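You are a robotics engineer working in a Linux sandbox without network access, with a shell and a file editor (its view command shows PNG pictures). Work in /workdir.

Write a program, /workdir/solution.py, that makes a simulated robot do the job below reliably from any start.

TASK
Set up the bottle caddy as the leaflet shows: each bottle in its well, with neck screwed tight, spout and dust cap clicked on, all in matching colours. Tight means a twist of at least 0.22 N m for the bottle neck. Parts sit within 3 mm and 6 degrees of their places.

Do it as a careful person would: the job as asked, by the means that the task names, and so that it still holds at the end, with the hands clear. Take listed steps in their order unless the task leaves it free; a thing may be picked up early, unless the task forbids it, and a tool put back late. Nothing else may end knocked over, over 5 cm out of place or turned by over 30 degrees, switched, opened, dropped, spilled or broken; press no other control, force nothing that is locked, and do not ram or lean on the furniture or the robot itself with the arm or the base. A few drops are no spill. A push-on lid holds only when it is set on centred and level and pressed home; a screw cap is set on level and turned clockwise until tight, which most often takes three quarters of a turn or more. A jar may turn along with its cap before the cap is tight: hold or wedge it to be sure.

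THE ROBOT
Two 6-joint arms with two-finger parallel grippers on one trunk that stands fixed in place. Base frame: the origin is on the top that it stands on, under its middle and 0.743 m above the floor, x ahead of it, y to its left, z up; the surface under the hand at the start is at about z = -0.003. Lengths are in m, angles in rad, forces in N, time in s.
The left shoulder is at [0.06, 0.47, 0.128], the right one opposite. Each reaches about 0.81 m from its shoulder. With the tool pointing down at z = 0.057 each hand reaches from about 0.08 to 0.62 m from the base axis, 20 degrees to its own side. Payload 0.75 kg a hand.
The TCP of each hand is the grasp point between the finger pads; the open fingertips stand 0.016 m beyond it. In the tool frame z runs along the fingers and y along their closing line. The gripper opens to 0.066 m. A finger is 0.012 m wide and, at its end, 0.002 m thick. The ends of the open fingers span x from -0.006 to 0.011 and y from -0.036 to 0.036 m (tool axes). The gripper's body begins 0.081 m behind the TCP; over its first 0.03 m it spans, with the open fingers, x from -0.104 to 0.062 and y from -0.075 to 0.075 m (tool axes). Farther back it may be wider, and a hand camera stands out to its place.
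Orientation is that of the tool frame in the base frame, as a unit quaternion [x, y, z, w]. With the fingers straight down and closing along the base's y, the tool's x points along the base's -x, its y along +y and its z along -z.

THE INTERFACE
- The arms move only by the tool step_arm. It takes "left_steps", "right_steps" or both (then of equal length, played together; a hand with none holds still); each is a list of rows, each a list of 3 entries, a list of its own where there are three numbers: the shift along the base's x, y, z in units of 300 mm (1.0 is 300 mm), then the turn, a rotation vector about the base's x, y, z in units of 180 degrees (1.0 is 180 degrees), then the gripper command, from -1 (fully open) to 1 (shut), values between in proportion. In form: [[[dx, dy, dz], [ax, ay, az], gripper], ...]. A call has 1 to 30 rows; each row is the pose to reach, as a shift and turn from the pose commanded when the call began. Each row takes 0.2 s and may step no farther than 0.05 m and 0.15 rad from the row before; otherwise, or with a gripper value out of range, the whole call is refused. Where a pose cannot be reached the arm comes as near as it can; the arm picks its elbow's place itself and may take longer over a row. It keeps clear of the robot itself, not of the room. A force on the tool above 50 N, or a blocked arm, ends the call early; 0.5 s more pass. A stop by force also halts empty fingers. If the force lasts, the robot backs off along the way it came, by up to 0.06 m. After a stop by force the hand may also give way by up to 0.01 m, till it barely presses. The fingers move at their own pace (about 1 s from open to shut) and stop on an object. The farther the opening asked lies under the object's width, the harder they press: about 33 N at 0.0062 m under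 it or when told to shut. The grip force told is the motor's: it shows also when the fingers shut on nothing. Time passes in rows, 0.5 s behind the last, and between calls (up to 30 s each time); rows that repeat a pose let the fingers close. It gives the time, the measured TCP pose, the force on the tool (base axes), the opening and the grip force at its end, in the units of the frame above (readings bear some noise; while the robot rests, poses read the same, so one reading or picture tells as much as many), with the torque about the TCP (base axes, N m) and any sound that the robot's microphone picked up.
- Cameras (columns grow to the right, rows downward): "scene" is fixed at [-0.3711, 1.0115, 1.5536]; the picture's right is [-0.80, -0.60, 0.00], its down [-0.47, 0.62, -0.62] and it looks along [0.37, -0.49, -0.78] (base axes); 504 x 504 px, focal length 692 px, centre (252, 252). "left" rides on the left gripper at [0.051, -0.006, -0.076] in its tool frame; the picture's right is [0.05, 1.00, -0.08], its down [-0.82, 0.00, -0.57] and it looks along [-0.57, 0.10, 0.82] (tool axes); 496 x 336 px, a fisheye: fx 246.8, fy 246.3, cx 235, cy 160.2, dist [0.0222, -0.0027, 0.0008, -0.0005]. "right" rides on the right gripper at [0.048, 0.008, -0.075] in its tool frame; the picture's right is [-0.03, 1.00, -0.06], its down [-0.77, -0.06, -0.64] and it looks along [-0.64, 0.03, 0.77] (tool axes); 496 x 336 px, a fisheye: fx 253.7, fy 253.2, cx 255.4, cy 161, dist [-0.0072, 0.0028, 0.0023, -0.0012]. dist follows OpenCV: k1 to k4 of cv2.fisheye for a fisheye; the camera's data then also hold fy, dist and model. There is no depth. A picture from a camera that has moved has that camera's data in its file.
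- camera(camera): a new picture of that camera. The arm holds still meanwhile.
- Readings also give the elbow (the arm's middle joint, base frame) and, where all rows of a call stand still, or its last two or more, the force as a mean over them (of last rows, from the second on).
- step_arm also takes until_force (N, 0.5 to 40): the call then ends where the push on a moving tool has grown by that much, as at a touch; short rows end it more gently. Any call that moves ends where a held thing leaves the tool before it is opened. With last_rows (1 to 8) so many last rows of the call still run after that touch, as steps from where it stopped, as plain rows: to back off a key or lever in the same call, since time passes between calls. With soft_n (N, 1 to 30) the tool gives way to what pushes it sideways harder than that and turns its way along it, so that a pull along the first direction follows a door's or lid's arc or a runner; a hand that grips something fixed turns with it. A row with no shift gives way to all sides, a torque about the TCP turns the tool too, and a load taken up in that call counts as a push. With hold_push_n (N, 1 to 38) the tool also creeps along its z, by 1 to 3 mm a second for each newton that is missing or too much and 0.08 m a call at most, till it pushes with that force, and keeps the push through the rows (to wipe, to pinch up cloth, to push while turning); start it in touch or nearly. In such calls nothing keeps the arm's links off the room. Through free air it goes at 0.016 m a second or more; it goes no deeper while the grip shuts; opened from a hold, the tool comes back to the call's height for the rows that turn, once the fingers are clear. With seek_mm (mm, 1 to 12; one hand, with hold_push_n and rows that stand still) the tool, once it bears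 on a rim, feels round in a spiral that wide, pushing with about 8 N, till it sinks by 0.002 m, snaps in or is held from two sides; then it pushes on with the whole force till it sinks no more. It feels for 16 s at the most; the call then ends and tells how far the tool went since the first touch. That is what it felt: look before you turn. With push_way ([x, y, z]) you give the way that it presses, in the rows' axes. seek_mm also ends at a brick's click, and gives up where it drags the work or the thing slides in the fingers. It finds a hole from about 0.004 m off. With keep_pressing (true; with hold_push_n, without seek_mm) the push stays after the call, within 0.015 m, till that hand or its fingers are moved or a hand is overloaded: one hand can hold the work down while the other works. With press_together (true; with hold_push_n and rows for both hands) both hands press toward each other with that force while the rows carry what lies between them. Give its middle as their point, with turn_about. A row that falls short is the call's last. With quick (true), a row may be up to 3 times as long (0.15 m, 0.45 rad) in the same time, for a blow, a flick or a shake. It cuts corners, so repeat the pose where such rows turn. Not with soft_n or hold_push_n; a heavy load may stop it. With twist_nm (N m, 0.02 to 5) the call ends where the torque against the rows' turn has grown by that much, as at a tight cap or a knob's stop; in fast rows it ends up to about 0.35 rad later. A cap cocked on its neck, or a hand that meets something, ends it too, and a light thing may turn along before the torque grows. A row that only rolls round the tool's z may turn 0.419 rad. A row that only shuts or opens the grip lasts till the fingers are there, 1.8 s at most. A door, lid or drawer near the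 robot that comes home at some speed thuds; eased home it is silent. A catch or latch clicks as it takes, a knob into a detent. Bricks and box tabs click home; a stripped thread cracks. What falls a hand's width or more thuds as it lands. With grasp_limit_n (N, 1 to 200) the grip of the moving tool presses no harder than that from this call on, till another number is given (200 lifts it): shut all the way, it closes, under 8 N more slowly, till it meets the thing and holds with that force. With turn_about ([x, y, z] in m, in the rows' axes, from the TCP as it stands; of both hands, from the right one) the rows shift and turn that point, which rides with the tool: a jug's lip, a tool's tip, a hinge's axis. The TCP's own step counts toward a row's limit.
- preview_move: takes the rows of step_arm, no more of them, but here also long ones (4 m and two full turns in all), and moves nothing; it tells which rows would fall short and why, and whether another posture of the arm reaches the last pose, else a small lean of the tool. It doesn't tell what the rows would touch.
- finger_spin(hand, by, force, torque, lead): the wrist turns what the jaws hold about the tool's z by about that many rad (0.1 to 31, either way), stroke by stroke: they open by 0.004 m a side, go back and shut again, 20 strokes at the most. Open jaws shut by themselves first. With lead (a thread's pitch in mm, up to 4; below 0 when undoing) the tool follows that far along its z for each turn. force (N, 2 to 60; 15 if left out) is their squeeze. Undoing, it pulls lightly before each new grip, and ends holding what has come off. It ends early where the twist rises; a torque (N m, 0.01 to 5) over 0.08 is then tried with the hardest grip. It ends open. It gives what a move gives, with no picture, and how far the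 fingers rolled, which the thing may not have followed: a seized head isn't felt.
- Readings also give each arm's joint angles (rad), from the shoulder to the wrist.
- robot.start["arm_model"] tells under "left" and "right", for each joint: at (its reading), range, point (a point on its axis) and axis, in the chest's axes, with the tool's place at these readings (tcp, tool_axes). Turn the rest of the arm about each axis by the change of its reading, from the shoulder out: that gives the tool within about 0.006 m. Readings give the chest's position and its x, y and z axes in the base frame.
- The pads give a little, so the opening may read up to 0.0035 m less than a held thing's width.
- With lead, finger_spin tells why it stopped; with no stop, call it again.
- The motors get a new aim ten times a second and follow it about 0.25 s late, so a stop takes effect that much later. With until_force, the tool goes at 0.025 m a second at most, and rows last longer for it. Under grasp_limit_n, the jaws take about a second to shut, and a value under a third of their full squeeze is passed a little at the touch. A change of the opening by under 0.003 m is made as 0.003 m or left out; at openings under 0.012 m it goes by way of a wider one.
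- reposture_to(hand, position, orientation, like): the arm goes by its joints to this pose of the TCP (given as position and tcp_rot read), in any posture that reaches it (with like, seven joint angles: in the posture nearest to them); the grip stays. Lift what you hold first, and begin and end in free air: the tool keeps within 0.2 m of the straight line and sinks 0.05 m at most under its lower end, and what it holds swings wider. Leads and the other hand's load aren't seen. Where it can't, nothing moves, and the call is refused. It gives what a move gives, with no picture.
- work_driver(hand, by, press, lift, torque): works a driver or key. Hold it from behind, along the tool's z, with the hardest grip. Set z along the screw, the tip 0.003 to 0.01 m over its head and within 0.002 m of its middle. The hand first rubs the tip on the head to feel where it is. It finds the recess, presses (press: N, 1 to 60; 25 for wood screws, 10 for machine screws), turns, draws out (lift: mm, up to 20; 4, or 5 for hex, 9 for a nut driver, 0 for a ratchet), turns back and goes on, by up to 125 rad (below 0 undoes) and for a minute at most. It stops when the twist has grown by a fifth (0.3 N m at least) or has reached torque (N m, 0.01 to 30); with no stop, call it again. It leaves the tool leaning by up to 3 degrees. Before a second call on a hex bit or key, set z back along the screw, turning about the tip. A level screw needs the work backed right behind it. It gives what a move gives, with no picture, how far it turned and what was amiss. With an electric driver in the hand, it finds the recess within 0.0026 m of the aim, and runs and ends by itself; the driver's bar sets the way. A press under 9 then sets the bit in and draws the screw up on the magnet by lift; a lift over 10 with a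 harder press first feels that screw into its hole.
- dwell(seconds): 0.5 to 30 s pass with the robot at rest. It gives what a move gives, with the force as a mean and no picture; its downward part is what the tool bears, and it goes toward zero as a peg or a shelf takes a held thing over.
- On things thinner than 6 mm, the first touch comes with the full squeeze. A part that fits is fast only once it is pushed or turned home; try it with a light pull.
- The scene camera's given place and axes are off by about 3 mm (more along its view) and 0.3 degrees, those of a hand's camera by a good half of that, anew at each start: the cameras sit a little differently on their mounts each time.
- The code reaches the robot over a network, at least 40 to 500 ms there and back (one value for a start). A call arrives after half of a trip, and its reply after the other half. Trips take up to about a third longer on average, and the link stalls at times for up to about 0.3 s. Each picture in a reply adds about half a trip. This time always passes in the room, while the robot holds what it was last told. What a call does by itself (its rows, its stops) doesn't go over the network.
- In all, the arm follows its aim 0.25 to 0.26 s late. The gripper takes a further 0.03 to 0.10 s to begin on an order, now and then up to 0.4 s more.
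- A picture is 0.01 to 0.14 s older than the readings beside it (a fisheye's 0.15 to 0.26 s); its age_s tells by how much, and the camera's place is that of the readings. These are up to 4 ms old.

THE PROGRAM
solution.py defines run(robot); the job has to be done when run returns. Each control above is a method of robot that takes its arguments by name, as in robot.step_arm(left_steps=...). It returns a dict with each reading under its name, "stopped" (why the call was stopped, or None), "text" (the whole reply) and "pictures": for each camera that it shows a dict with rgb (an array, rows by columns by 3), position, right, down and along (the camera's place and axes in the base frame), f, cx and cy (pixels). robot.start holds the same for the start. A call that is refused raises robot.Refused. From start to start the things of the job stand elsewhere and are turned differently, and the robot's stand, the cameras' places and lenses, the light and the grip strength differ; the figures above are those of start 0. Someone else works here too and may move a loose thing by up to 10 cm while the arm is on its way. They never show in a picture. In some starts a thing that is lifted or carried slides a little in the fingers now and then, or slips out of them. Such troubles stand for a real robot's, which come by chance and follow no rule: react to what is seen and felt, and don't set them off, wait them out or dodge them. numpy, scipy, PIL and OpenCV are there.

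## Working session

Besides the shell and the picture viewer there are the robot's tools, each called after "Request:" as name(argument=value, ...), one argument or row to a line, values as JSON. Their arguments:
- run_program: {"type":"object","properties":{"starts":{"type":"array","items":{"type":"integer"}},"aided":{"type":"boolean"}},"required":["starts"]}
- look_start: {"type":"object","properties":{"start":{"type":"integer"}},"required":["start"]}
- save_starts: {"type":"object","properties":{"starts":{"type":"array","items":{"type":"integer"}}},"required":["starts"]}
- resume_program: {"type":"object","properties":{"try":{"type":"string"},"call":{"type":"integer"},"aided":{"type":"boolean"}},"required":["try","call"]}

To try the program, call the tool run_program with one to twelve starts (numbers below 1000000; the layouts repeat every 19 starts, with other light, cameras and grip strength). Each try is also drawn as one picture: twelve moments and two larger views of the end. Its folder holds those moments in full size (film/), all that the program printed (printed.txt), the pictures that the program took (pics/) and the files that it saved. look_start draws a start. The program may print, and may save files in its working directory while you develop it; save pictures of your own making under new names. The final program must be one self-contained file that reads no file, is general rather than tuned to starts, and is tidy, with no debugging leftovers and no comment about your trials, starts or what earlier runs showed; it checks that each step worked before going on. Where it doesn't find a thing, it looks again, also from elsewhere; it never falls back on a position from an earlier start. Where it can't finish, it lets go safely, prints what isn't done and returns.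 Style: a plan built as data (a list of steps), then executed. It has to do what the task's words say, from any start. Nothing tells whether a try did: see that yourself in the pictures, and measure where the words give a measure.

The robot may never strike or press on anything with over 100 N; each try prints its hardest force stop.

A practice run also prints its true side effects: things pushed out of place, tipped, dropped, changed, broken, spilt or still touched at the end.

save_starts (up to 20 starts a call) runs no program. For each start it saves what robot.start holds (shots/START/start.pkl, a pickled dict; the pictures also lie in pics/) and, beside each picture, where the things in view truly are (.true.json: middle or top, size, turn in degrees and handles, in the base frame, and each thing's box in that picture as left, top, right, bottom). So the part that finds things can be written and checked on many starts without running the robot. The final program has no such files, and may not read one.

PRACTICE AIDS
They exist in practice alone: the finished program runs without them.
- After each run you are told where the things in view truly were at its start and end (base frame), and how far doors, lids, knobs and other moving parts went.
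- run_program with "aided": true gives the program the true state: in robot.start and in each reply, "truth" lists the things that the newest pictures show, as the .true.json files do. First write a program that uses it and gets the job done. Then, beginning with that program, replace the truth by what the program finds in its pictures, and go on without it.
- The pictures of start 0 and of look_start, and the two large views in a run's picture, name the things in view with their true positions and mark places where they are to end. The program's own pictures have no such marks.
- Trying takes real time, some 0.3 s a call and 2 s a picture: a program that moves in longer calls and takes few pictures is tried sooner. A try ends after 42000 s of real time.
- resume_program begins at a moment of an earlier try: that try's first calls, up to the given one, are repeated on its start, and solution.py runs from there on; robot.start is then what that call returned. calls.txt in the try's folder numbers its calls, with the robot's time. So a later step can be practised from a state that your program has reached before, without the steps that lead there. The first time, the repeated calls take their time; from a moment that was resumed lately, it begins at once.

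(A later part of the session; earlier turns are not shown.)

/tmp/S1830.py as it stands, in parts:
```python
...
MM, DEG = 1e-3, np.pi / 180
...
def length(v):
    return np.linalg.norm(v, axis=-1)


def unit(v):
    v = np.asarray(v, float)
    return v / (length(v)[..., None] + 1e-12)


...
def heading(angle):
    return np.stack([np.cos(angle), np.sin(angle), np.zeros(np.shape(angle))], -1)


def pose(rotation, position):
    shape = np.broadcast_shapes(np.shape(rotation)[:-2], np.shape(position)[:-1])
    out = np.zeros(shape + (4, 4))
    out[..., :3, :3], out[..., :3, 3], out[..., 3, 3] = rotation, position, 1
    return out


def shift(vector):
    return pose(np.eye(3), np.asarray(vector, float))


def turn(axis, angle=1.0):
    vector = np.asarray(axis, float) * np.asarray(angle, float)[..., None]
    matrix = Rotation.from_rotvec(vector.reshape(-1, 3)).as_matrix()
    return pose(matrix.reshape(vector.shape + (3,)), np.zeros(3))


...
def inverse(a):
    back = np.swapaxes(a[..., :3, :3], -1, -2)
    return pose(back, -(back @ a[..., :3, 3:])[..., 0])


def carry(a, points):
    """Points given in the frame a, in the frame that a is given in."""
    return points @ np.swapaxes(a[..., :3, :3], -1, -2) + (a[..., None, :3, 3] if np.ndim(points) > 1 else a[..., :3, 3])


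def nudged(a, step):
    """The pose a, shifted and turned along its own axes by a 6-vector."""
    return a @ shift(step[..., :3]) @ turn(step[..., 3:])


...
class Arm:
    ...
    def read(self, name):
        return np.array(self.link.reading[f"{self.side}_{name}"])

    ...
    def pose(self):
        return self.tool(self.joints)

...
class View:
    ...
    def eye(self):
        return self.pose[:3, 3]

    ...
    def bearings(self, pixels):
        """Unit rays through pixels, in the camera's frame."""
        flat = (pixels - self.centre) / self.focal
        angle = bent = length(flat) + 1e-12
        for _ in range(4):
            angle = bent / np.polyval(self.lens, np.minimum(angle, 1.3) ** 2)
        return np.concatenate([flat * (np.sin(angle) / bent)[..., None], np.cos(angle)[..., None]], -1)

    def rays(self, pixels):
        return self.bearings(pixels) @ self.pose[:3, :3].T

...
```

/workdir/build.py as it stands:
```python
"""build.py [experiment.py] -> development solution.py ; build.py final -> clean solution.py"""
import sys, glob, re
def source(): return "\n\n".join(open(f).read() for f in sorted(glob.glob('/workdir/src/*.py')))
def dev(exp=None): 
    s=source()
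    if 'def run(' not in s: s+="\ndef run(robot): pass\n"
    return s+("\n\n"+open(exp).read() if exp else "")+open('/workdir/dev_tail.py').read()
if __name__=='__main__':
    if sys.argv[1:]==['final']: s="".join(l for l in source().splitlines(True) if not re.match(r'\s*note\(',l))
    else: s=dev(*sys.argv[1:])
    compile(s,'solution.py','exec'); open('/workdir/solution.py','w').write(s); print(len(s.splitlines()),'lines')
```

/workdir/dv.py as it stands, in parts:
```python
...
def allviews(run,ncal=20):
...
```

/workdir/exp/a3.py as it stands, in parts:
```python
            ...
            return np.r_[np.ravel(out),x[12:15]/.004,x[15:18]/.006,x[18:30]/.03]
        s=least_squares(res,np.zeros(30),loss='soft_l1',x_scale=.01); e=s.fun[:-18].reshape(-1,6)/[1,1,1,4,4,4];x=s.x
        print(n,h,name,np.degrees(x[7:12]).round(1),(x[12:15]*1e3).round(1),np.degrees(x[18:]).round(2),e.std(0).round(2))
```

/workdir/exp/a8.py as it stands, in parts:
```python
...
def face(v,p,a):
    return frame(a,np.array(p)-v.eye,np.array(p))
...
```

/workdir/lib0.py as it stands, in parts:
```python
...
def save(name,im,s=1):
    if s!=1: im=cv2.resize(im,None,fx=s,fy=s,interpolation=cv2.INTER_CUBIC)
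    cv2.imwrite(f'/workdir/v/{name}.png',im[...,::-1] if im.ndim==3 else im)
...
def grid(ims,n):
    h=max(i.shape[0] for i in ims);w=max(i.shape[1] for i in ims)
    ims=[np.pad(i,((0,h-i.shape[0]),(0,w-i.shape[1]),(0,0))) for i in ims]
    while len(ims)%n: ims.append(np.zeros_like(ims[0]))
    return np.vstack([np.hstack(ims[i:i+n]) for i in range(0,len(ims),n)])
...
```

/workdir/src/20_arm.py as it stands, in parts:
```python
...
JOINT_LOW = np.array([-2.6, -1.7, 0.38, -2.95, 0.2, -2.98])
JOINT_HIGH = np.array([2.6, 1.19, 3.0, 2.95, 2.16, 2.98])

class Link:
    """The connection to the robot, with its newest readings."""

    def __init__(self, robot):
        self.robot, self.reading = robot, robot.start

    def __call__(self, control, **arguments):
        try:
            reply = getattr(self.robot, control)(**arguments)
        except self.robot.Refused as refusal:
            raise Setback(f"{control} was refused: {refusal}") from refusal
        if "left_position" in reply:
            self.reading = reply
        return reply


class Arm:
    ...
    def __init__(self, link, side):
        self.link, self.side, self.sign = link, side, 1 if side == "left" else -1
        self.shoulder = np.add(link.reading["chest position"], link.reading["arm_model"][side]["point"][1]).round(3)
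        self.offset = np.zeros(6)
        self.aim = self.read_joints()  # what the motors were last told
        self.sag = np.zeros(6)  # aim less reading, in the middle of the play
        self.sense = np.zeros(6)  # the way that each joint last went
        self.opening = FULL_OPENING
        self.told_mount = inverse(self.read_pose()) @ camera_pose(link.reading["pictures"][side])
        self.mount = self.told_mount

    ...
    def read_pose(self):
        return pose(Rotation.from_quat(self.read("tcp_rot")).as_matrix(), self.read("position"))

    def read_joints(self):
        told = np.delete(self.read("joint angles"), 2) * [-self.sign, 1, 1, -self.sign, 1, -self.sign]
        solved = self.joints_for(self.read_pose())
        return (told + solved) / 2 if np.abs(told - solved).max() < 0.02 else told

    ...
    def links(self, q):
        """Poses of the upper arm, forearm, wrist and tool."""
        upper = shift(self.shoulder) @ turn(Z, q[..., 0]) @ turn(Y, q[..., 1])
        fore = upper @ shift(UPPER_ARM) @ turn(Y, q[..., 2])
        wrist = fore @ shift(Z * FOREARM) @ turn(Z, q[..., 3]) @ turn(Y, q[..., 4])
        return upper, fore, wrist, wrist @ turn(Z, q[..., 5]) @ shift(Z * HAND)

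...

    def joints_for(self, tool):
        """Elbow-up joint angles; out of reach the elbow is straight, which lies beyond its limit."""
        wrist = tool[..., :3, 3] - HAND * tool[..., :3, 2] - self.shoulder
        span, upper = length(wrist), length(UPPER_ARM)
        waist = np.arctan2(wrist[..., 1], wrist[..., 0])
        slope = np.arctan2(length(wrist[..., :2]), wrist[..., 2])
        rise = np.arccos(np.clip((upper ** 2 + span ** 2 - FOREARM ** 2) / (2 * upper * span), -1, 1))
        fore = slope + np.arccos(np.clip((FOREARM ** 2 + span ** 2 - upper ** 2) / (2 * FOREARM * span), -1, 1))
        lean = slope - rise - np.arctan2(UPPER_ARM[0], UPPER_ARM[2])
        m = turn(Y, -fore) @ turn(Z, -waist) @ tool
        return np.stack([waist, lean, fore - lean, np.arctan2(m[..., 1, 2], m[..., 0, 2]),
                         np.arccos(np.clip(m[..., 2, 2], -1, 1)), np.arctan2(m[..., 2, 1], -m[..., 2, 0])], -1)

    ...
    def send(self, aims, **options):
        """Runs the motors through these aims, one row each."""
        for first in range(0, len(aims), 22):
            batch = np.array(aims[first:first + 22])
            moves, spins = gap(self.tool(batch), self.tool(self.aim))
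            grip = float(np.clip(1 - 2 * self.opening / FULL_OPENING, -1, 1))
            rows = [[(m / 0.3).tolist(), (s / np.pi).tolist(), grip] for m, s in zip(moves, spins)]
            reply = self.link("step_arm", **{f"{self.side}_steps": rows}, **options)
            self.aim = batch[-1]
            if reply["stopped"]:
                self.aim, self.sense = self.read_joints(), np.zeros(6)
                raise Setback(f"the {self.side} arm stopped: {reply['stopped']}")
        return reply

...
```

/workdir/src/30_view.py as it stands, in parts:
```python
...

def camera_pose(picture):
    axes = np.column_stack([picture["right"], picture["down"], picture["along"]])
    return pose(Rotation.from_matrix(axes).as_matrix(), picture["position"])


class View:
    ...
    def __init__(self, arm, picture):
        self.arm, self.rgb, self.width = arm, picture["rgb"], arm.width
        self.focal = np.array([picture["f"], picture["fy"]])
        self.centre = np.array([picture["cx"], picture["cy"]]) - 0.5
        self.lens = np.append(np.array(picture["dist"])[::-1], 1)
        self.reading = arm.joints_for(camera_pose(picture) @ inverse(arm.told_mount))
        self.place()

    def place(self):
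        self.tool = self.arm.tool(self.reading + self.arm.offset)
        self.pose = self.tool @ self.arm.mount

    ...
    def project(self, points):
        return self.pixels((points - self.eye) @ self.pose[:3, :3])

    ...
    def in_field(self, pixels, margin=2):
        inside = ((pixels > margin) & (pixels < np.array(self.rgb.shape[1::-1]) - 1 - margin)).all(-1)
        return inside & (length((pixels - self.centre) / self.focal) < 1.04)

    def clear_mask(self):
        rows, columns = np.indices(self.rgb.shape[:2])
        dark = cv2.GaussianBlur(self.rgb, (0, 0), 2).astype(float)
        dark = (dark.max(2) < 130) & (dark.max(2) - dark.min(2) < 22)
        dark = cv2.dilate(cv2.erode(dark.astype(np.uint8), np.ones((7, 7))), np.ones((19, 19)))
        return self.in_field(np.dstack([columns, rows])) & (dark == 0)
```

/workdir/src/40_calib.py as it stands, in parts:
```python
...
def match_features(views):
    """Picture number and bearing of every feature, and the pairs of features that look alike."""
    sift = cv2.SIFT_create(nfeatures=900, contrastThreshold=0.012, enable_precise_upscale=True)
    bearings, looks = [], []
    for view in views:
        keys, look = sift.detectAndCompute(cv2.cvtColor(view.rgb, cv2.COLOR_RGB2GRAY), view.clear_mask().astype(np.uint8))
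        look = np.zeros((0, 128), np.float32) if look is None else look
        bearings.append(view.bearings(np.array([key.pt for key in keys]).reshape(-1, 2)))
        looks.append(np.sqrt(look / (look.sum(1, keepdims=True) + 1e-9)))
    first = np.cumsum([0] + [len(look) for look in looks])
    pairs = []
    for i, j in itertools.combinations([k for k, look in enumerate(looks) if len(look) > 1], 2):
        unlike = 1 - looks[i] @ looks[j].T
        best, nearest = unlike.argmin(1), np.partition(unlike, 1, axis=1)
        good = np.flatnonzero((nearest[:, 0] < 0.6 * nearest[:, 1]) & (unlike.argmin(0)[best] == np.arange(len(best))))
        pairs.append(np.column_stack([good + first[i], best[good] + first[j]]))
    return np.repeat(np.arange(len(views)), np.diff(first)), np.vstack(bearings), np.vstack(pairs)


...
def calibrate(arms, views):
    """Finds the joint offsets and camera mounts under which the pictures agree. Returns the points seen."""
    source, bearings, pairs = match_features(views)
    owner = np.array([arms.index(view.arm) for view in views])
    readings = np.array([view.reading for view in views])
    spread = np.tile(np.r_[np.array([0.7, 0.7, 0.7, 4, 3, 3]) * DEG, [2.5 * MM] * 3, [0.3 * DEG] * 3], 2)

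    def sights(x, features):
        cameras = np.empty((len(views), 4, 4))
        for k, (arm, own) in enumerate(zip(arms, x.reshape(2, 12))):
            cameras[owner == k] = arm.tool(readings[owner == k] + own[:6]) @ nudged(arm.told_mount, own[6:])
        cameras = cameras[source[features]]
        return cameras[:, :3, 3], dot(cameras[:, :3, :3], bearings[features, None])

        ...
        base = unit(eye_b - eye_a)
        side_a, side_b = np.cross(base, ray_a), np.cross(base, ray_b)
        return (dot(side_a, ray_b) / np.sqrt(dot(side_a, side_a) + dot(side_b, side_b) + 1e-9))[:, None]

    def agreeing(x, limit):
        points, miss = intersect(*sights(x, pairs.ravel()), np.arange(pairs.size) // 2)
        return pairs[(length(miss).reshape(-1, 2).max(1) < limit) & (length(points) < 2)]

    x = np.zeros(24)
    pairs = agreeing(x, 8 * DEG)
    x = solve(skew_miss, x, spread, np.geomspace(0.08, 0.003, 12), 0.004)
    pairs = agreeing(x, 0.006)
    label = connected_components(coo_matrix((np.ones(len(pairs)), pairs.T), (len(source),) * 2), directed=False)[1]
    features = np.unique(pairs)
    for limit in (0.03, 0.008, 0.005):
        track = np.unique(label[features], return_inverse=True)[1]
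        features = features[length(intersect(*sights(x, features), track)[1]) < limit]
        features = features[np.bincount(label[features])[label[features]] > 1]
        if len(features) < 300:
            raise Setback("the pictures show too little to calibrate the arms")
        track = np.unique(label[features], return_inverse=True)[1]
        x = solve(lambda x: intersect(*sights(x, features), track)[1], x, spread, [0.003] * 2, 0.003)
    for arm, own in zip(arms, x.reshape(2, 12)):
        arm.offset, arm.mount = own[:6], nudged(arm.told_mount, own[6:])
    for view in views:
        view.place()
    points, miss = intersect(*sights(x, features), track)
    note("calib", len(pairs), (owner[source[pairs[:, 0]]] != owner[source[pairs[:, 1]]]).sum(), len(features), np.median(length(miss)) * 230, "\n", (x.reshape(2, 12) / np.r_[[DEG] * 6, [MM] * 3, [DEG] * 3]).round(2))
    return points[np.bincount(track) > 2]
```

View /workdir/v/g.png

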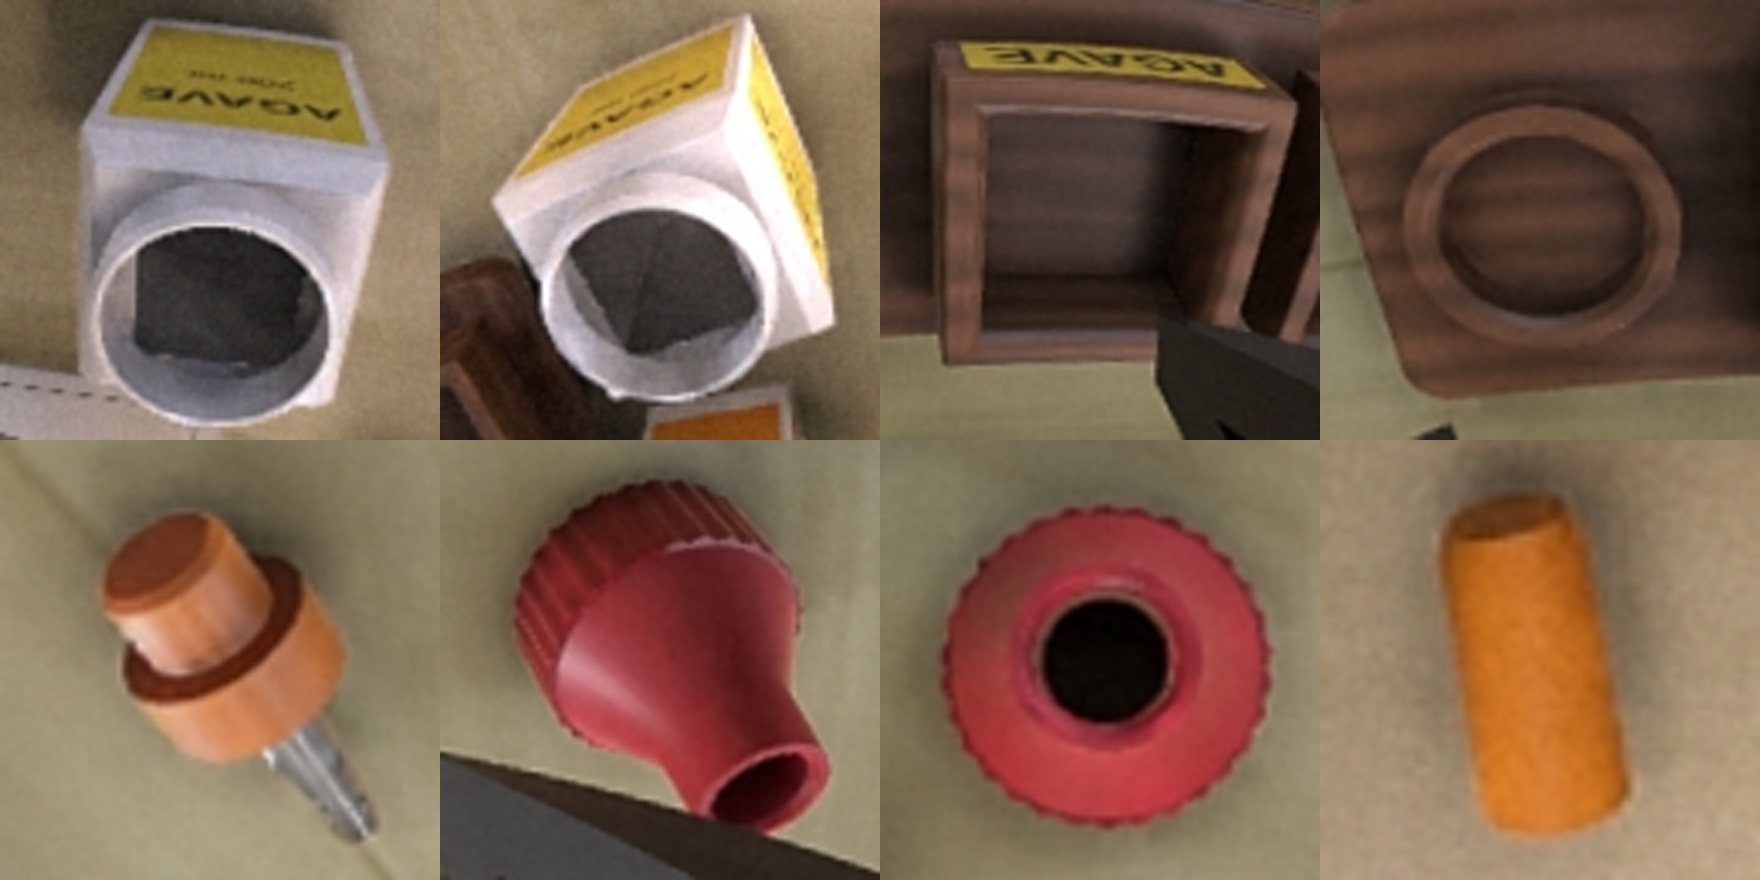

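View /workdir/v/g2.png

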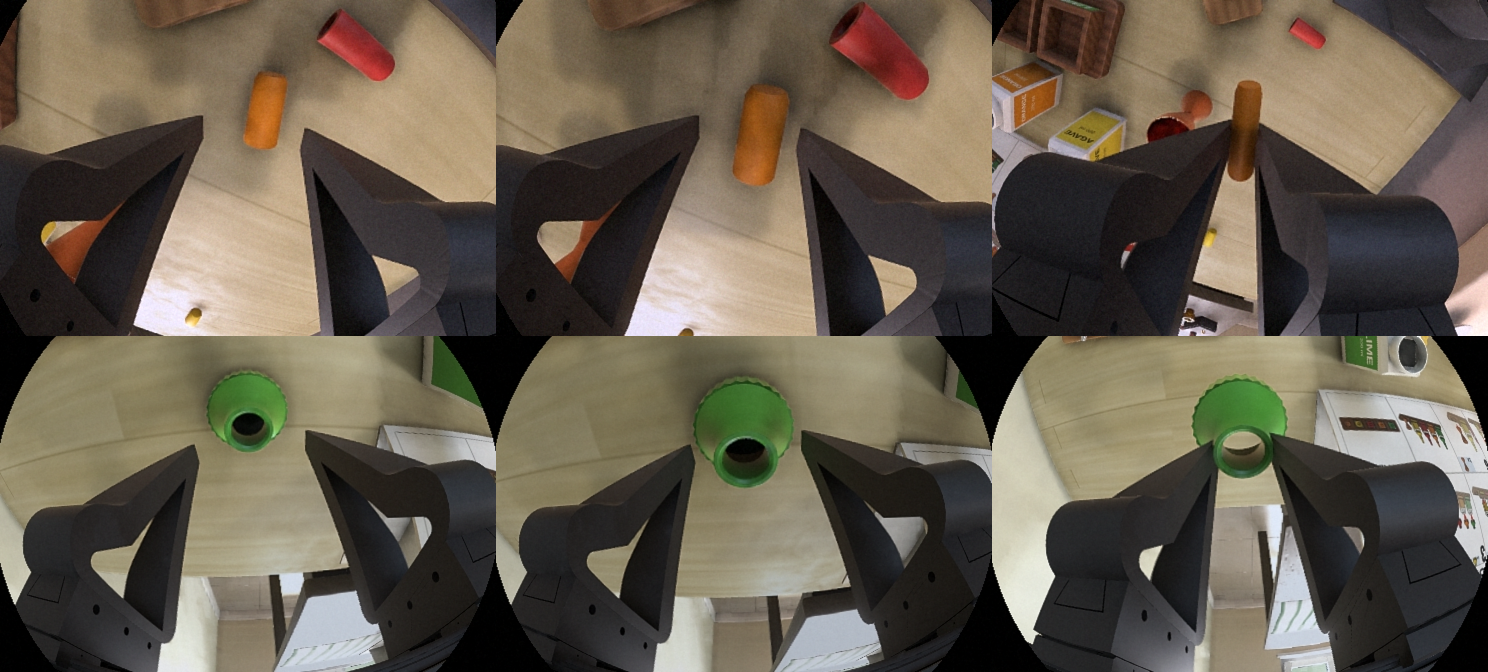

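```bash
cd /workdir && cat > src/15_shapes.py <<'E'
# ---------------------------------------------------------------- shapes
# A shape is a set of convex pieces, in mm at the nominal size. A piece runs between two level sections;
# a section is a rounded rectangle: x, y, z of its middle, the straight half sides a, b and the radius r.

COMPASS = heading(np.arange(24) * 15 * DEG)
FINE_COMPASS = heading((np.arange(73) + 0.5) * 5 * DEG)


def section(z, r=0, a=0, b=0, x=0, y=0):
    return [x, y, z, a, b, r]


def lathe(*profile, x=0):
    """The pieces of a round thing, from pairs of height and radius."""
    return [[section(*low, x=x), section(*high, x=x)] for low, high in zip(profile, profile[1:]) if high[0] > low[0]]


def block(a, b, low, high, r=0, x=0, y=0):
    return [[section(z, r, a - r, b - r, x, y) for z in (low, high)]]


def breadth(sections, ways):
    """How far each section stands out along each level direction."""
    return sections[..., :2] @ ways[:, :2].T + sections[..., 3:5] @ np.abs(ways[:, :2]).T + sections[..., 5:]


def rim(sections, ways):
    """The point of each section that stands out farthest along its direction."""
    return sections[..., :3] + sections[..., 3:] * np.sign(ways) + sections[..., 5:] * ways


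def spaced(corners, step):
    """Evenly spaced points along a line through the corners, each with the line's direction."""
    run = np.append(0, np.cumsum(length(np.diff(corners, axis=0))))
    count = max(1, round(run[-1] / step))
    marks = (np.arange(count)[:, None] + [0.5, 0.4, 0.6]) * run[-1] / count
    points = np.stack([np.interp(marks, run, column) for column in np.transpose(corners)], -1)
    return np.hstack([points[:, 0], unit(points[:, 2] - points[:, 1])])


def entry(planes, eye, rays, grown=0.0):
    """How far each ray runs till it enters each convex piece; infinite where it misses."""
    height, rate = planes[..., :3] @ eye + planes[..., 3] - grown, planes[..., :3] @ rays.T + 1e-12
    reach = -height[..., None] / rate
    near, far = np.where(rate < 0, reach, 0).max(1), np.where(rate > 0, reach, np.inf).min(1)
    return np.where(near < far, near, np.inf)


class Shape:
    """Coloured and plain pieces, and the creases that show besides their outlines."""

    def __init__(self, coloured=(), plain=(), creases=(), step=3.0):
        self.pieces, self.step = np.array([*coloured, *plain], float) * MM, step * MM
        self.coloured = np.arange(len(self.pieces)) < len(coloured)
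        low, high = self.pieces[:, 0], self.pieces[:, 1]
        flare = (breadth(high, COMPASS) - breadth(low, COMPASS)) / (high - low)[:, 2:3]
        walls = np.dstack([COMPASS - flare[..., None] * Z, flare * low[:, 2:3] - breadth(low, COMPASS)])
        ends = [[[0, 0, -1, bottom], [0, 0, 1, -top]] for bottom, top in self.pieces[:, :, 2]]
        self.planes = np.hstack([walls / length(walls[..., :3])[..., None], ends])
        sections = np.unique(self.pieces.reshape(-1, 6), axis=0)
        rings = [spaced(rim(ring, FINE_COMPASS), self.step) for ring in [*sections, *np.multiply(creases, MM)]]
        self.rings, self.creases = np.vstack(rings), sum(len(ring) for ring in rings[len(sections):])
        self.height, self.radius = sections[:, 2].max(), breadth(sections, COMPASS).max()

    def edges(self, eye):
        """Points and directions on all lines that may be edges as seen from the eye; the creases come last."""
        low, high = self.pieces[:, 0], self.pieces[:, 1]
        level = low + (high - low) * (eye[2] - low[:, 2:3]) / (high - low)[:, 2:3]
        piece, k = np.nonzero(np.diff(breadth(level, FINE_COMPASS) > FINE_COMPASS @ eye))
        ends = rim(self.pieces[piece], FINE_COMPASS[k + (breadth(level, FINE_COMPASS[1:] * 0.4 + FINE_COMPASS[:-1] * 0.6)[piece, k] > 9), None])
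        return np.vstack([spaced(pair, self.step) for pair in ends] + [self.rings])
E
echo
```

```text
(no output)
```

```bash
cd /workdir && python3 - <<'E'
s=open('src/15_shapes.py').read()
s=s.replace("FINE_COMPASS = heading((np.arange(73) + 0.5) * 5 * DEG)","FINE_COMPASS, MID_COMPASS = heading((np.arange(73) + [[0], [0.5]]) * 5 * DEG)")
s=s.replace("spaced(rim(ring, FINE_COMPASS)","spaced(rim(ring, MID_COMPASS)")
i=s.index("        ends = rim(self.pieces[piece]")
s=s[:i]+'''        return np.vstack([spaced(ends, self.step) for ends in rim(self.pieces[piece], MID_COMPASS[k, None])] + [self.rings])


WELLS, RING, WELL_FLOOR, WELL_RIM = -149 + 78.3 * np.arange(4), 160.5, 12.0, 36.5  # along the caddy, and heights
LABELS = [piece for side in (-24, 24) for piece in block(0.1, 21.7, 8, 80, x=side) + block(21.7, 0.1, 8, 80, y=side)]
SHAPES = {
    "bottle": Shape(LABELS, block(24, 24, 0, 86) + [[section(86, 0, 24, 24), section(93, 0, 19.5, 19.5)]]
                    + lathe((93, 19.1), (107, 19.1)), [section(107, 17.8)], 4),
    "neck": Shape(lathe((0, 23.9), (16.5, 23.9), (16.5, 23.2), (35, 11.5), (46.5, 11.2)), [], [section(46.5, 8.2)]),
    "spout": Shape(lathe((0, 8), (11.6, 8), (11.6, 12), (23.6, 12)), lathe((23.6, 4.1), (54, 2.7)), step=2),
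    "cap": Shape(lathe((0, 8.5), (32.5, 7.7), (34, 6.5)), step=2),
    "jigger": Shape(lathe((0, 18), (34, 7.5), (86, 21)), [], [section(86, 20.5)]),
    "caddy": Shape(block(199, 45, 0, WELL_FLOOR, 9) + [block(34.8, 34.8, WELL_FLOOR, WELL_RIM, x=x)[0] for x in WELLS]
                   + lathe((WELL_FLOOR, 25), (22, 25), x=RING), [],
                   [section(WELL_RIM, 0, 34.8, 34.8, x) for x in WELLS] + [section(22, 25, x=RING)], 6),
    "rack": Shape(block(106, 27, 0, 13, 6), step=6),
}


class Thing:
    """A shape at a pose. A part has its foot at the origin and its axis along z."""

    def __init__(self, kind, colour, place, size=1.0, shape=None):
        self.kind, self.colour, self.pose, self.size, self.shape = kind, colour, place, size, shape or SHAPES[kind]

    def __str__(self):
        return f"{self.colour} {self.kind}"

    def at(self, place):
        return Thing(self.kind, self.colour, place, self.size, self.shape)

    def local(self, points):
        return carry(inverse(self.pose), points) / self.size

    def world(self, points):
        return carry(self.pose, points * self.size)

    @property
    def height(self):
        return self.shape.height * self.size

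    @property
    def axis(self):
        return self.pose[:3, 2]

    @property
    def centre(self):
        return self.pose[:3, 3] + self.axis * self.height / 2

    @property
    def reach(self):
        return np.hypot(self.shape.radius * self.size, self.height / 2)

    def entry(self, eye, rays, grown=0.0):
        return entry(self.shape.planes, self.local(eye), rays @ self.pose[:3, :3], grown) * self.size
'''
open('src/15_shapes.py','w').write(s)
E
cat > /tmp/t.py <<'E'
from dv import *
link,arms,V,P=allviews('006_start3',60)
def hull(rows): 
    e=ConvexHull([[x,y,z] for z,x0,x1,y0,y1 in rows for x in (x0,x1) for y in (y0,y1)]).equations; e=np.unique(e.round(6),axis=0); e[:,3]*=MM; return np.resize(e,(16,4))
F=np.array([hull([(16,-2,9,0,2),(-30,-20,23,0,23),(-62,-32,33,2,33)]),hull([(-45,-24,30,20,58),(-85,-24,30,10,58)])])
out=[]
for i in (0,10,20,21,22,23,24,25,63):
    v=V[i]; r,c=np.indices(v.rgb.shape[:2]); px=np.dstack([c,r]).reshape(-1,2); rays=v.bearings(px)@v.arm.mount[:3,:3].T; e=v.arm.mount[:3,3]
    im=(255*(v.rgb/255)**.6).astype('u1')
    for s in (1,-1):
        m=np.isfinite(entry(F,e*[1,s,1]-Y*v.width/2,rays*[1,s,1]))
        for k in m: cv2.drawContours(im,cv2.findContours(k.reshape(r.shape).astype('u1'),cv2.RETR_LIST,1)[0],-1,(0,255,0))
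    out.append(im)
save('g',grid(out,3))
E
./py /tmp/t.py
```

```text
[0] calib 13202 3388 7205 0.2597 
 [[-1.31  0.36 -0.42  3.51  2.04  0.18  1.46 -0.37 -1.23 -0.18  0.09  0.05]
 [ 0.51 -0.04  0.05 -1.25  1.76 -1.62  0.38  1.55 -0.22  0.07  0.1   0.06]]
```

View /workdir/v/g.png

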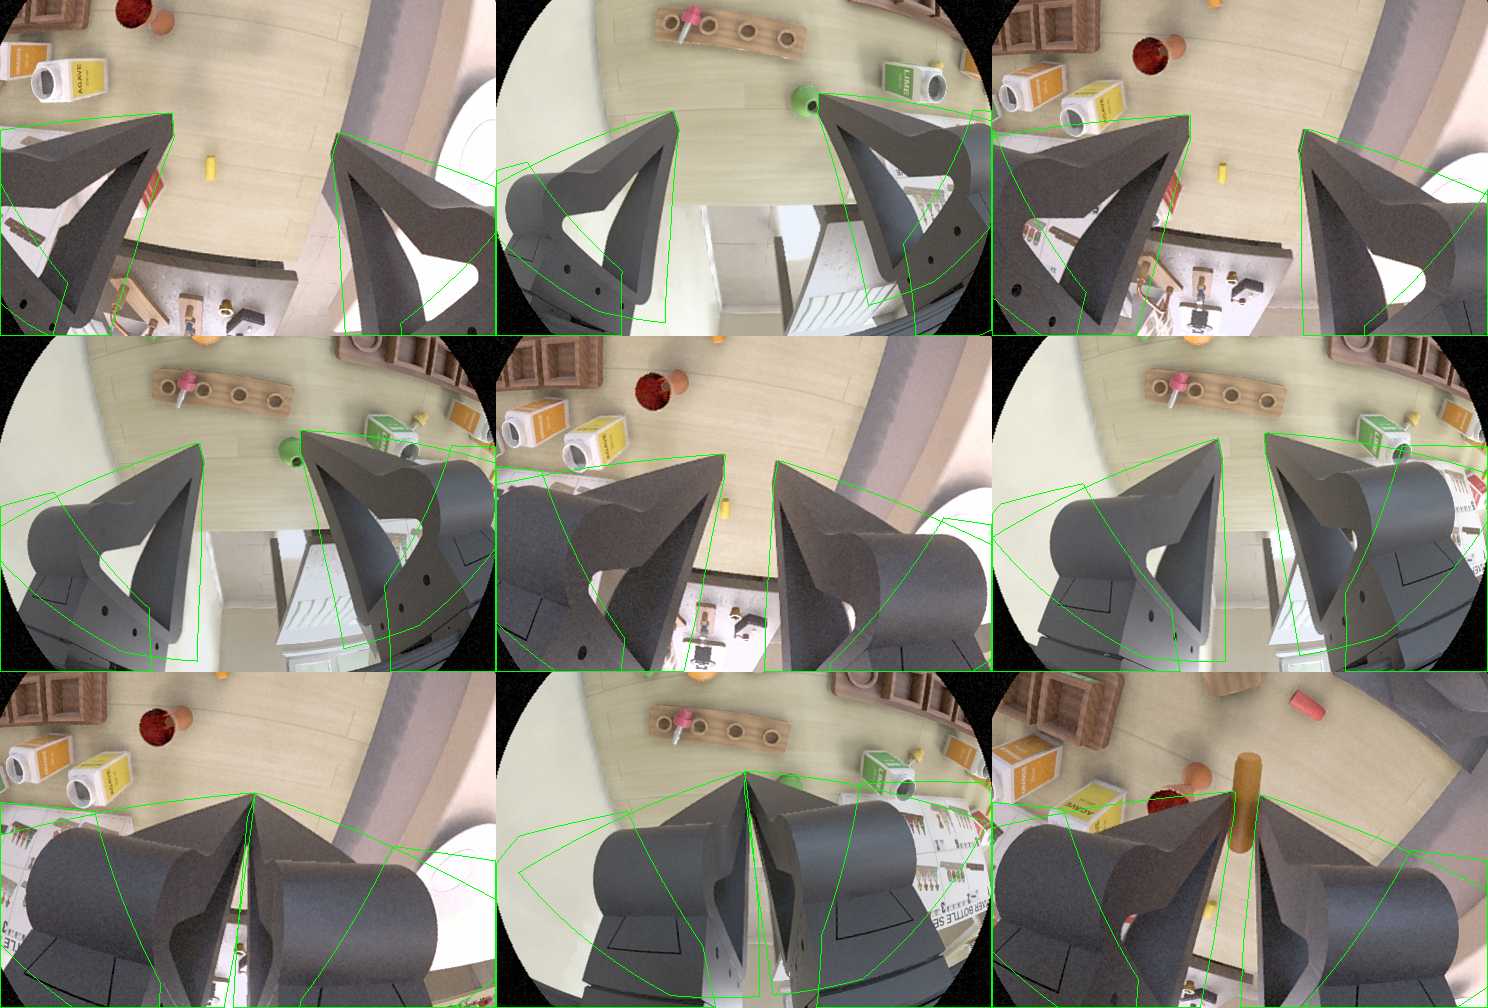

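```bash
cd /workdir && python3 - <<'E'
s=open('src/30_view.py').read()
i=s.index("    def clear_mask(self):")
s=s[:i]+'''    def to_fingers(self, rays, grown=0.5 * MM):
        """How far each ray runs till it meets the camera's own gripper."""
        eye, rays = self.arm.mount[:3, 3], rays @ self.tool[:3, :3]
        return np.min([entry(FINGER, eye * mirror - Y * self.width / 2, rays * mirror, grown).min(0)
                       for mirror in ([1, 1, 1], [1, -1, 1])], 0)

    def sees(self, points, things=(), grown=1.5 * MM):
        """Which points are in the picture, with neither the fingers nor these things in front of them."""
        rays, distance = unit(points - self.eye), length(points - self.eye)
        seen = self.in_field(self.project(points))
        seen[seen] = self.to_fingers(rays[seen]) > distance[seen]
        for thing in things:
            near = seen & (length(np.cross(rays, thing.centre - self.eye)) < thing.reach)
            if near.any():
                seen[near] = thing.entry(self.eye, rays[near], grown).min(0) > distance[near]
        return seen

    def clear_mask(self):
        rows, columns = np.indices(self.rgb.shape[:2])[:, 2::4, 2::4]
        pixels = np.column_stack([columns.ravel(), rows.ravel()])
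        clear = self.in_field(pixels, 0) & np.isinf(self.to_fingers(self.rays(pixels), 2 * MM))
        return np.kron(clear.reshape(rows.shape), np.ones((4, 4), np.uint8))

    def colours(self, pixels):
        """The picture's colours at any pixels, whole or not."""
        flat = np.resize(pixels.astype(np.float32), (pixels.size // 2048 + 1, 1024, 2))
        found = cv2.remap(self.rgb.astype(np.float32), flat, None, cv2.INTER_LINEAR, borderMode=cv2.BORDER_REPLICATE)
        return found.reshape(-1, 3)[:pixels.size // 2].reshape(pixels.shape[:-1] + (3,))
'''
s=s.replace('''def camera_pose(''','''def wedge(*levels):
    """The planes round some rectangles, each given as z, least and most x, least and most y in mm."""
    corners = [[x, y, z] for z, *sides in levels for x in sides[:2] for y in sides[2:]]
    return np.resize(np.unique(ConvexHull(np.multiply(corners, MM)).equations.round(6), axis=0), (12, 4))


FINGER = np.array([wedge((16, -2, 9, 0, 2), (-30, -20, 21, 3, 21), (-62, -32, 32, 5, 33)),
                   wedge((-46, -24, 27, 20, 52), (-85, -24, 27, 5, 52)),
                   wedge((-77, -45, 20, -40, 80), (-105, -120, 20, -40, 80))])


def camera_pose(''')
open('src/30_view.py','w').write(s)
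s=open('src/40_calib.py').read()
s=s.replace("view.clear_mask().astype(np.uint8)","view.clear_mask()")
s=s.replace("[0.3 * DEG] * 3], 2)","[0.3 * DEG] * 3, [2 * MM] * 3], 2)")
s=s.replace("x.reshape(2, 12))):\n            cameras[owner == k] = arm.tool(readings[owner == k] + own[:6]) @ nudged(arm.told_mount, own[6:])",
"x.reshape(2, 15))):\n            tools = shift(own[12:] - arm.footing) @ arm.tool(readings[owner == k] + own[:6])\n            cameras[owner == k] = tools @ nudged(arm.told_mount, own[6:12])")
s=s.replace("np.zeros(24)","np.zeros(30)").replace("x.reshape(2, 12)):\n        arm.offset, arm.mount = own[:6], nudged(arm.told_mount, own[6:])","x.reshape(2, 15)):\n        arm.offset, arm.mount, arm.footing = own[:6], nudged(arm.told_mount, own[6:12]), own[12:]")
s=s.replace("(x.reshape(2, 12) / np.r_[[DEG] * 6, [MM] * 3, [DEG] * 3])","(x.reshape(2, 15) / np.r_[[DEG] * 6, [MM] * 3, [DEG] * 3, [MM] * 3])")
open('src/40_calib.py','w').write(s)
s=open('src/20_arm.py').read()
s=s.replace("        self.offset = np.zeros(6)\n","        self.offset, self.footing = np.zeros(6), np.zeros(3)  # errors of the joint readings and the shoulder's place\n")
s=s.replace("        self.sense = np.zeros(6)  # the way that each joint last went\n","").replace("self.aim, self.sense = self.read_joints(), np.zeros(6)","self.aim = self.read_joints()")
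s=s.replace("solved = self.joints_for(self.read_pose())","solved = self.joints_for(shift(self.footing) @ self.read_pose())")
s=s.replace("upper = shift(self.shoulder) @","upper = shift(self.shoulder + self.footing) @").replace("tool[..., :3, 2] - self.shoulder\n","tool[..., :3, 2] - self.shoulder - self.footing\n")
s=s.replace('''

class Link:''','''
# The arm's bulk as spheres (x, y, z, radius), in the frames of its links; a finger's from its inner face.
UPPER_BULK = np.array([[0, 0, 110, 35], [0, 0, 170, 35], [0, 0, 230, 35], [10, 0, 290, 45], [60, 0, 300, 52]]) * MM
FORE_BULK = np.array([[0, 0, z, 40] for z in (60, 110, 160, 210, 255)]) * MM
HAND_BULK = np.array([[x, y, -93, 18] for x in (-10, 10) for y in (-60, -30, 0, 30, 60)] + [
    [-14, 0, -115, 36], [-92, 0, -115, 34], [-58, 0, -125, 28], [52, 0, -86, 23], [35, 0, -112, 22],
    [0, 0, -150, 38], [0, 0, -195, 42]]) * MM
FINGER_BULK = np.array([[x, 1 + 0.23 * up, 16 - up, 1.2 + 0.21 * up] for up in (1.5, 5, 10, 17, 27, 40, 57, 76)
                        for x in (-1 - 0.22 * up, 8 + 0.13 * up)] + [[x, 37, -63, 15] for x in (-10, 14)]) * MM


class Link:''')
s=s.replace('''    def joints_for(''','''    def bulk(self, q, opening, load=np.zeros((0, 4))):
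        """Middles and radii of the spheres that fill the arm, the hand and what it holds."""
        upper, fore, _, tool = self.links(q)
        parts = [(upper, UPPER_BULK), (fore, FORE_BULK), (tool, np.vstack([hand_bulk(opening), load]))]
        return (np.concatenate([carry(link, spheres[:, :3]) for link, spheres in parts], -2),
                np.concatenate([spheres[:, 3] for _, spheres in parts]))

    def joints_for(''')
s=s.replace('''class Link:''','''def hand_bulk(opening):
    finger = FINGER_BULK + [0, opening / 2, 0, 0]
    return np.vstack([HAND_BULK, finger, finger * [1, -1, 1, 1]])


class Link:''')
open('src/20_arm.py','w').write(s)
s=open('src/30_view.py').read()
s=s.replace("arm.joints_for(camera_pose(picture) @","arm.joints_for(shift(arm.footing) @ camera_pose(picture) @")
open('src/30_view.py','w').write(s)
E
cat > exp/design.py <<'E'
from dv import *
import copy
link,arms,V,P=allviews('006_start3',20)
for a in arms: a.offset*=0; a.footing*=0; a.mount=a.told_mount
def hand(p, yaw=0, tilt=0): return shift(p) @ turn(Z, yaw * DEG) @ turn(Y, np.pi+tilt*DEG)
rng=np.random.default_rng(0); L,R=arms
gx,gy=np.meshgrid(np.arange(0,.68,.03),np.arange(0,.66,.03)); G=np.c_[gx.ravel(),gy.ravel(),0*gx.ravel()+.01]
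G=G[~((G[:,0]<.17)&(G[:,1]>.36))&~((G[:,0]>.5)&(G[:,1]<.2))]
leaf=Thing('l','',shift([.48,.02,0])@turn(Y,30*DEG),1,Shape(block(1,215,0,290)))
LP=leaf.world(np.c_[np.full(40,-.004),rng.uniform(-.2,.2,40),rng.uniform(.03,.28,40)])
LB=np.array([[x,y,.025] for x in(.235,.29) for y in (0,.08,.18)])
C=[]
while len(C)<5000:
    c=(round(rng.uniform(.12,.52),2),round(rng.uniform(.0,.46),2),round(rng.uniform(.19,.32),2),rng.integers(-18,18)*10,rng.integers(-3,5)*10)
    T=hand(c[:3],*c[3:]); q=L.joints_for(T)
    if (q<JOINT_LOW+.2).any() or (q>JOINT_HIGH-.15).any() or abs(q[3])>1.3: continue
    m,r=L.bulk(q,.066)
    if (m[:,1]+r)[:5].max()>.535 or (m[:,1]+r)[5:].max()>.505 or (m[:,2]-r).min()<.17: continue
    if (length(m[:,:2])-r).min()<.08 or ((m[:,0]+r>.42+.58*np.minimum(m[:,2]-r,.25))&(m[:,2]-r<.31)&(m[:,1]-r<.36)).any(): continue
    v=copy.copy(V[0]); v.reading=q; v.place()
    def seen(p): return v.sees(p,[leaf])&v.in_field(v.project(p),22)&np.isinf(v.to_fingers(unit(p-v.eye),.004))
    d=length(G-v.eye); cov=seen(G)*np.clip((.40/d)**2,0,1.2)*(v.eye[2]/d>.62)
    lab=seen(LB)*(unit(v.eye-LB)[:,0]<-.35)*(length(v.eye-LB)<.42)
    def bear(x): return unit(carry(inverse(L.tool(q+x[:6])@nudged(L.mount,x[6:])),LP))
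    s=seen(LP)&(unit(v.eye-LP)@leaf.pose[:3,0]<-.55); J=np.stack([(bear(e)-bear(0*e))/1e-6 for e in np.eye(12)*1e-6],-1)*s[:,None,None]
    u=unit(LP-v.eye); K=v.pose[:3,:3].T@(np.eye(3)-u[:,:,None]*u[:,None])/length(LP-v.eye)[:,None,None]*s[:,None,None]
    C.append((c,q,np.r_[cov,lab],np.einsum('nij,nik->jk',J,J),np.einsum('nij,nik->njk',J,K),np.einsum('nij,nik->njk',K,K)))
pr=np.diag(1/np.r_[np.array([.7,.7,.7,4,3,3])*DEG,[2.5*MM]*3,[.3*DEG]*3]**2); W=np.r_[np.ones(len(G)),np.ones(6)*5]
A=[np.array([c[k] for c in C]) for k in (2,3,4,5)]
def best(sel):
    cov,U,B,D=[a[sel].sum(0)+a for a in A]
    H=(U-(B@np.linalg.inv(D+1e-6*np.eye(3))@B.swapaxes(-1,-2)).sum(1))/.002**2+pr
    s1=(1-np.exp(-cov/1.2))@W/W.sum(); s2=np.linalg.slogdet(H)[1]; s=s1*100+s2*1.2; k=s.argmax(); return k,s1[k],s2[k],np.sqrt(np.diag(np.linalg.inv(H[k])))*1e3,cov[k]
sel=[]
for i in range(15): sel.append(best(sel)[0])
for it in range(30): sel.pop(0); b=best(sel); sel.append(b[0])
print(b[1:4],np.sort(b[4])[:30].round(1),b[4][-6:])
h=L.joints_for(hand([.33,.38,.27])); Q=np.array([h]+[C[k][1] for k in sel]); Dm=np.abs((Q[:,None]-Q)*[2,2,2,1,1,1]).max(-1); o=list(range(len(Q)))+[0]
cost=lambda o:Dm[o[:-1],o[1:]].sum()
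for it in range(20000):
    i,j=sorted(rng.integers(1,len(Q)+1,2)); n=o[:i]+o[i:j][::-1]+o[j:]
    if cost(n)<cost(o)+.3*(1-it/15000)*rng.random(): o=n
print(cost(o),[tuple(float(x) if i<3 else int(x) for i,x in enumerate(C[sel[k-1]][0])) for k in o[1:-1]])
E
time ./py exp/design.py
```

```text
[0] calib 1438 549 1756 0.1944 
 [[-1.2   0.45 -0.34  3.52  2.1   0.11  2.19  0.31 -1.48 -0.1  -0.04 -0.05 -0.34 -0.65 -0.1 ]
 [ 0.51  0.06  0.19 -1.22  1.63 -1.57  0.67  0.92 -0.53 -0.05  0.11  0.06  0.34  0.65  0.1 ]]
(np.float64(0.9194548357102851), np.float64(184.74921123262493), array([12.2141,  1.1016,  0.8829,  0.2659,  0.6922,  5.2028,  0.2537,  0.148 ,  0.2001,  0.4889,  2.8914,  4.3257])) [0.  0.5 0.5 0.6 1.  1.2 1.2 1.3 1.3 1.4 1.4 1.4 1.5 1.5 1.5 1.5 1.5 1.6 1.6 1.6 1.6 1.6 1.6 1.7 1.7 1.7 1.8 1.8 1.8 1.8] [3. 3. 3. 3. 3. 3.]
16.235758666480237 [(0.37, 0.41, 0.28, -50, -10), (0.45, 0.46, 0.31, -90, 30), (0.48, 0.32, 0.29, -180, 40), (0.49, 0.12, 0.2, -150, 40), (0.52, 0.1, 0.3, -180, 40), (0.23, 0.15, 0.32, -150, 40), (0.5, 0.01, 0.2, -30, -30), (0.12, 0.07, 0.29, 0, 10), (0.15, 0.11, 0.3, 0, -20), (0.15, 0.11, 0.3, 0, -20), (0.5, 0.16, 0.19, 0, -30), (0.29, 0.28, 0.32, 80, 40), (0.39, 0.43, 0.27, 120, -20), (0.4, 0.26, 0.32, 80, 20), (0.44, 0.3, 0.29, 60, 40)]
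real	0m26.539s
user	0m25.087s
sys	0m1.667s
```

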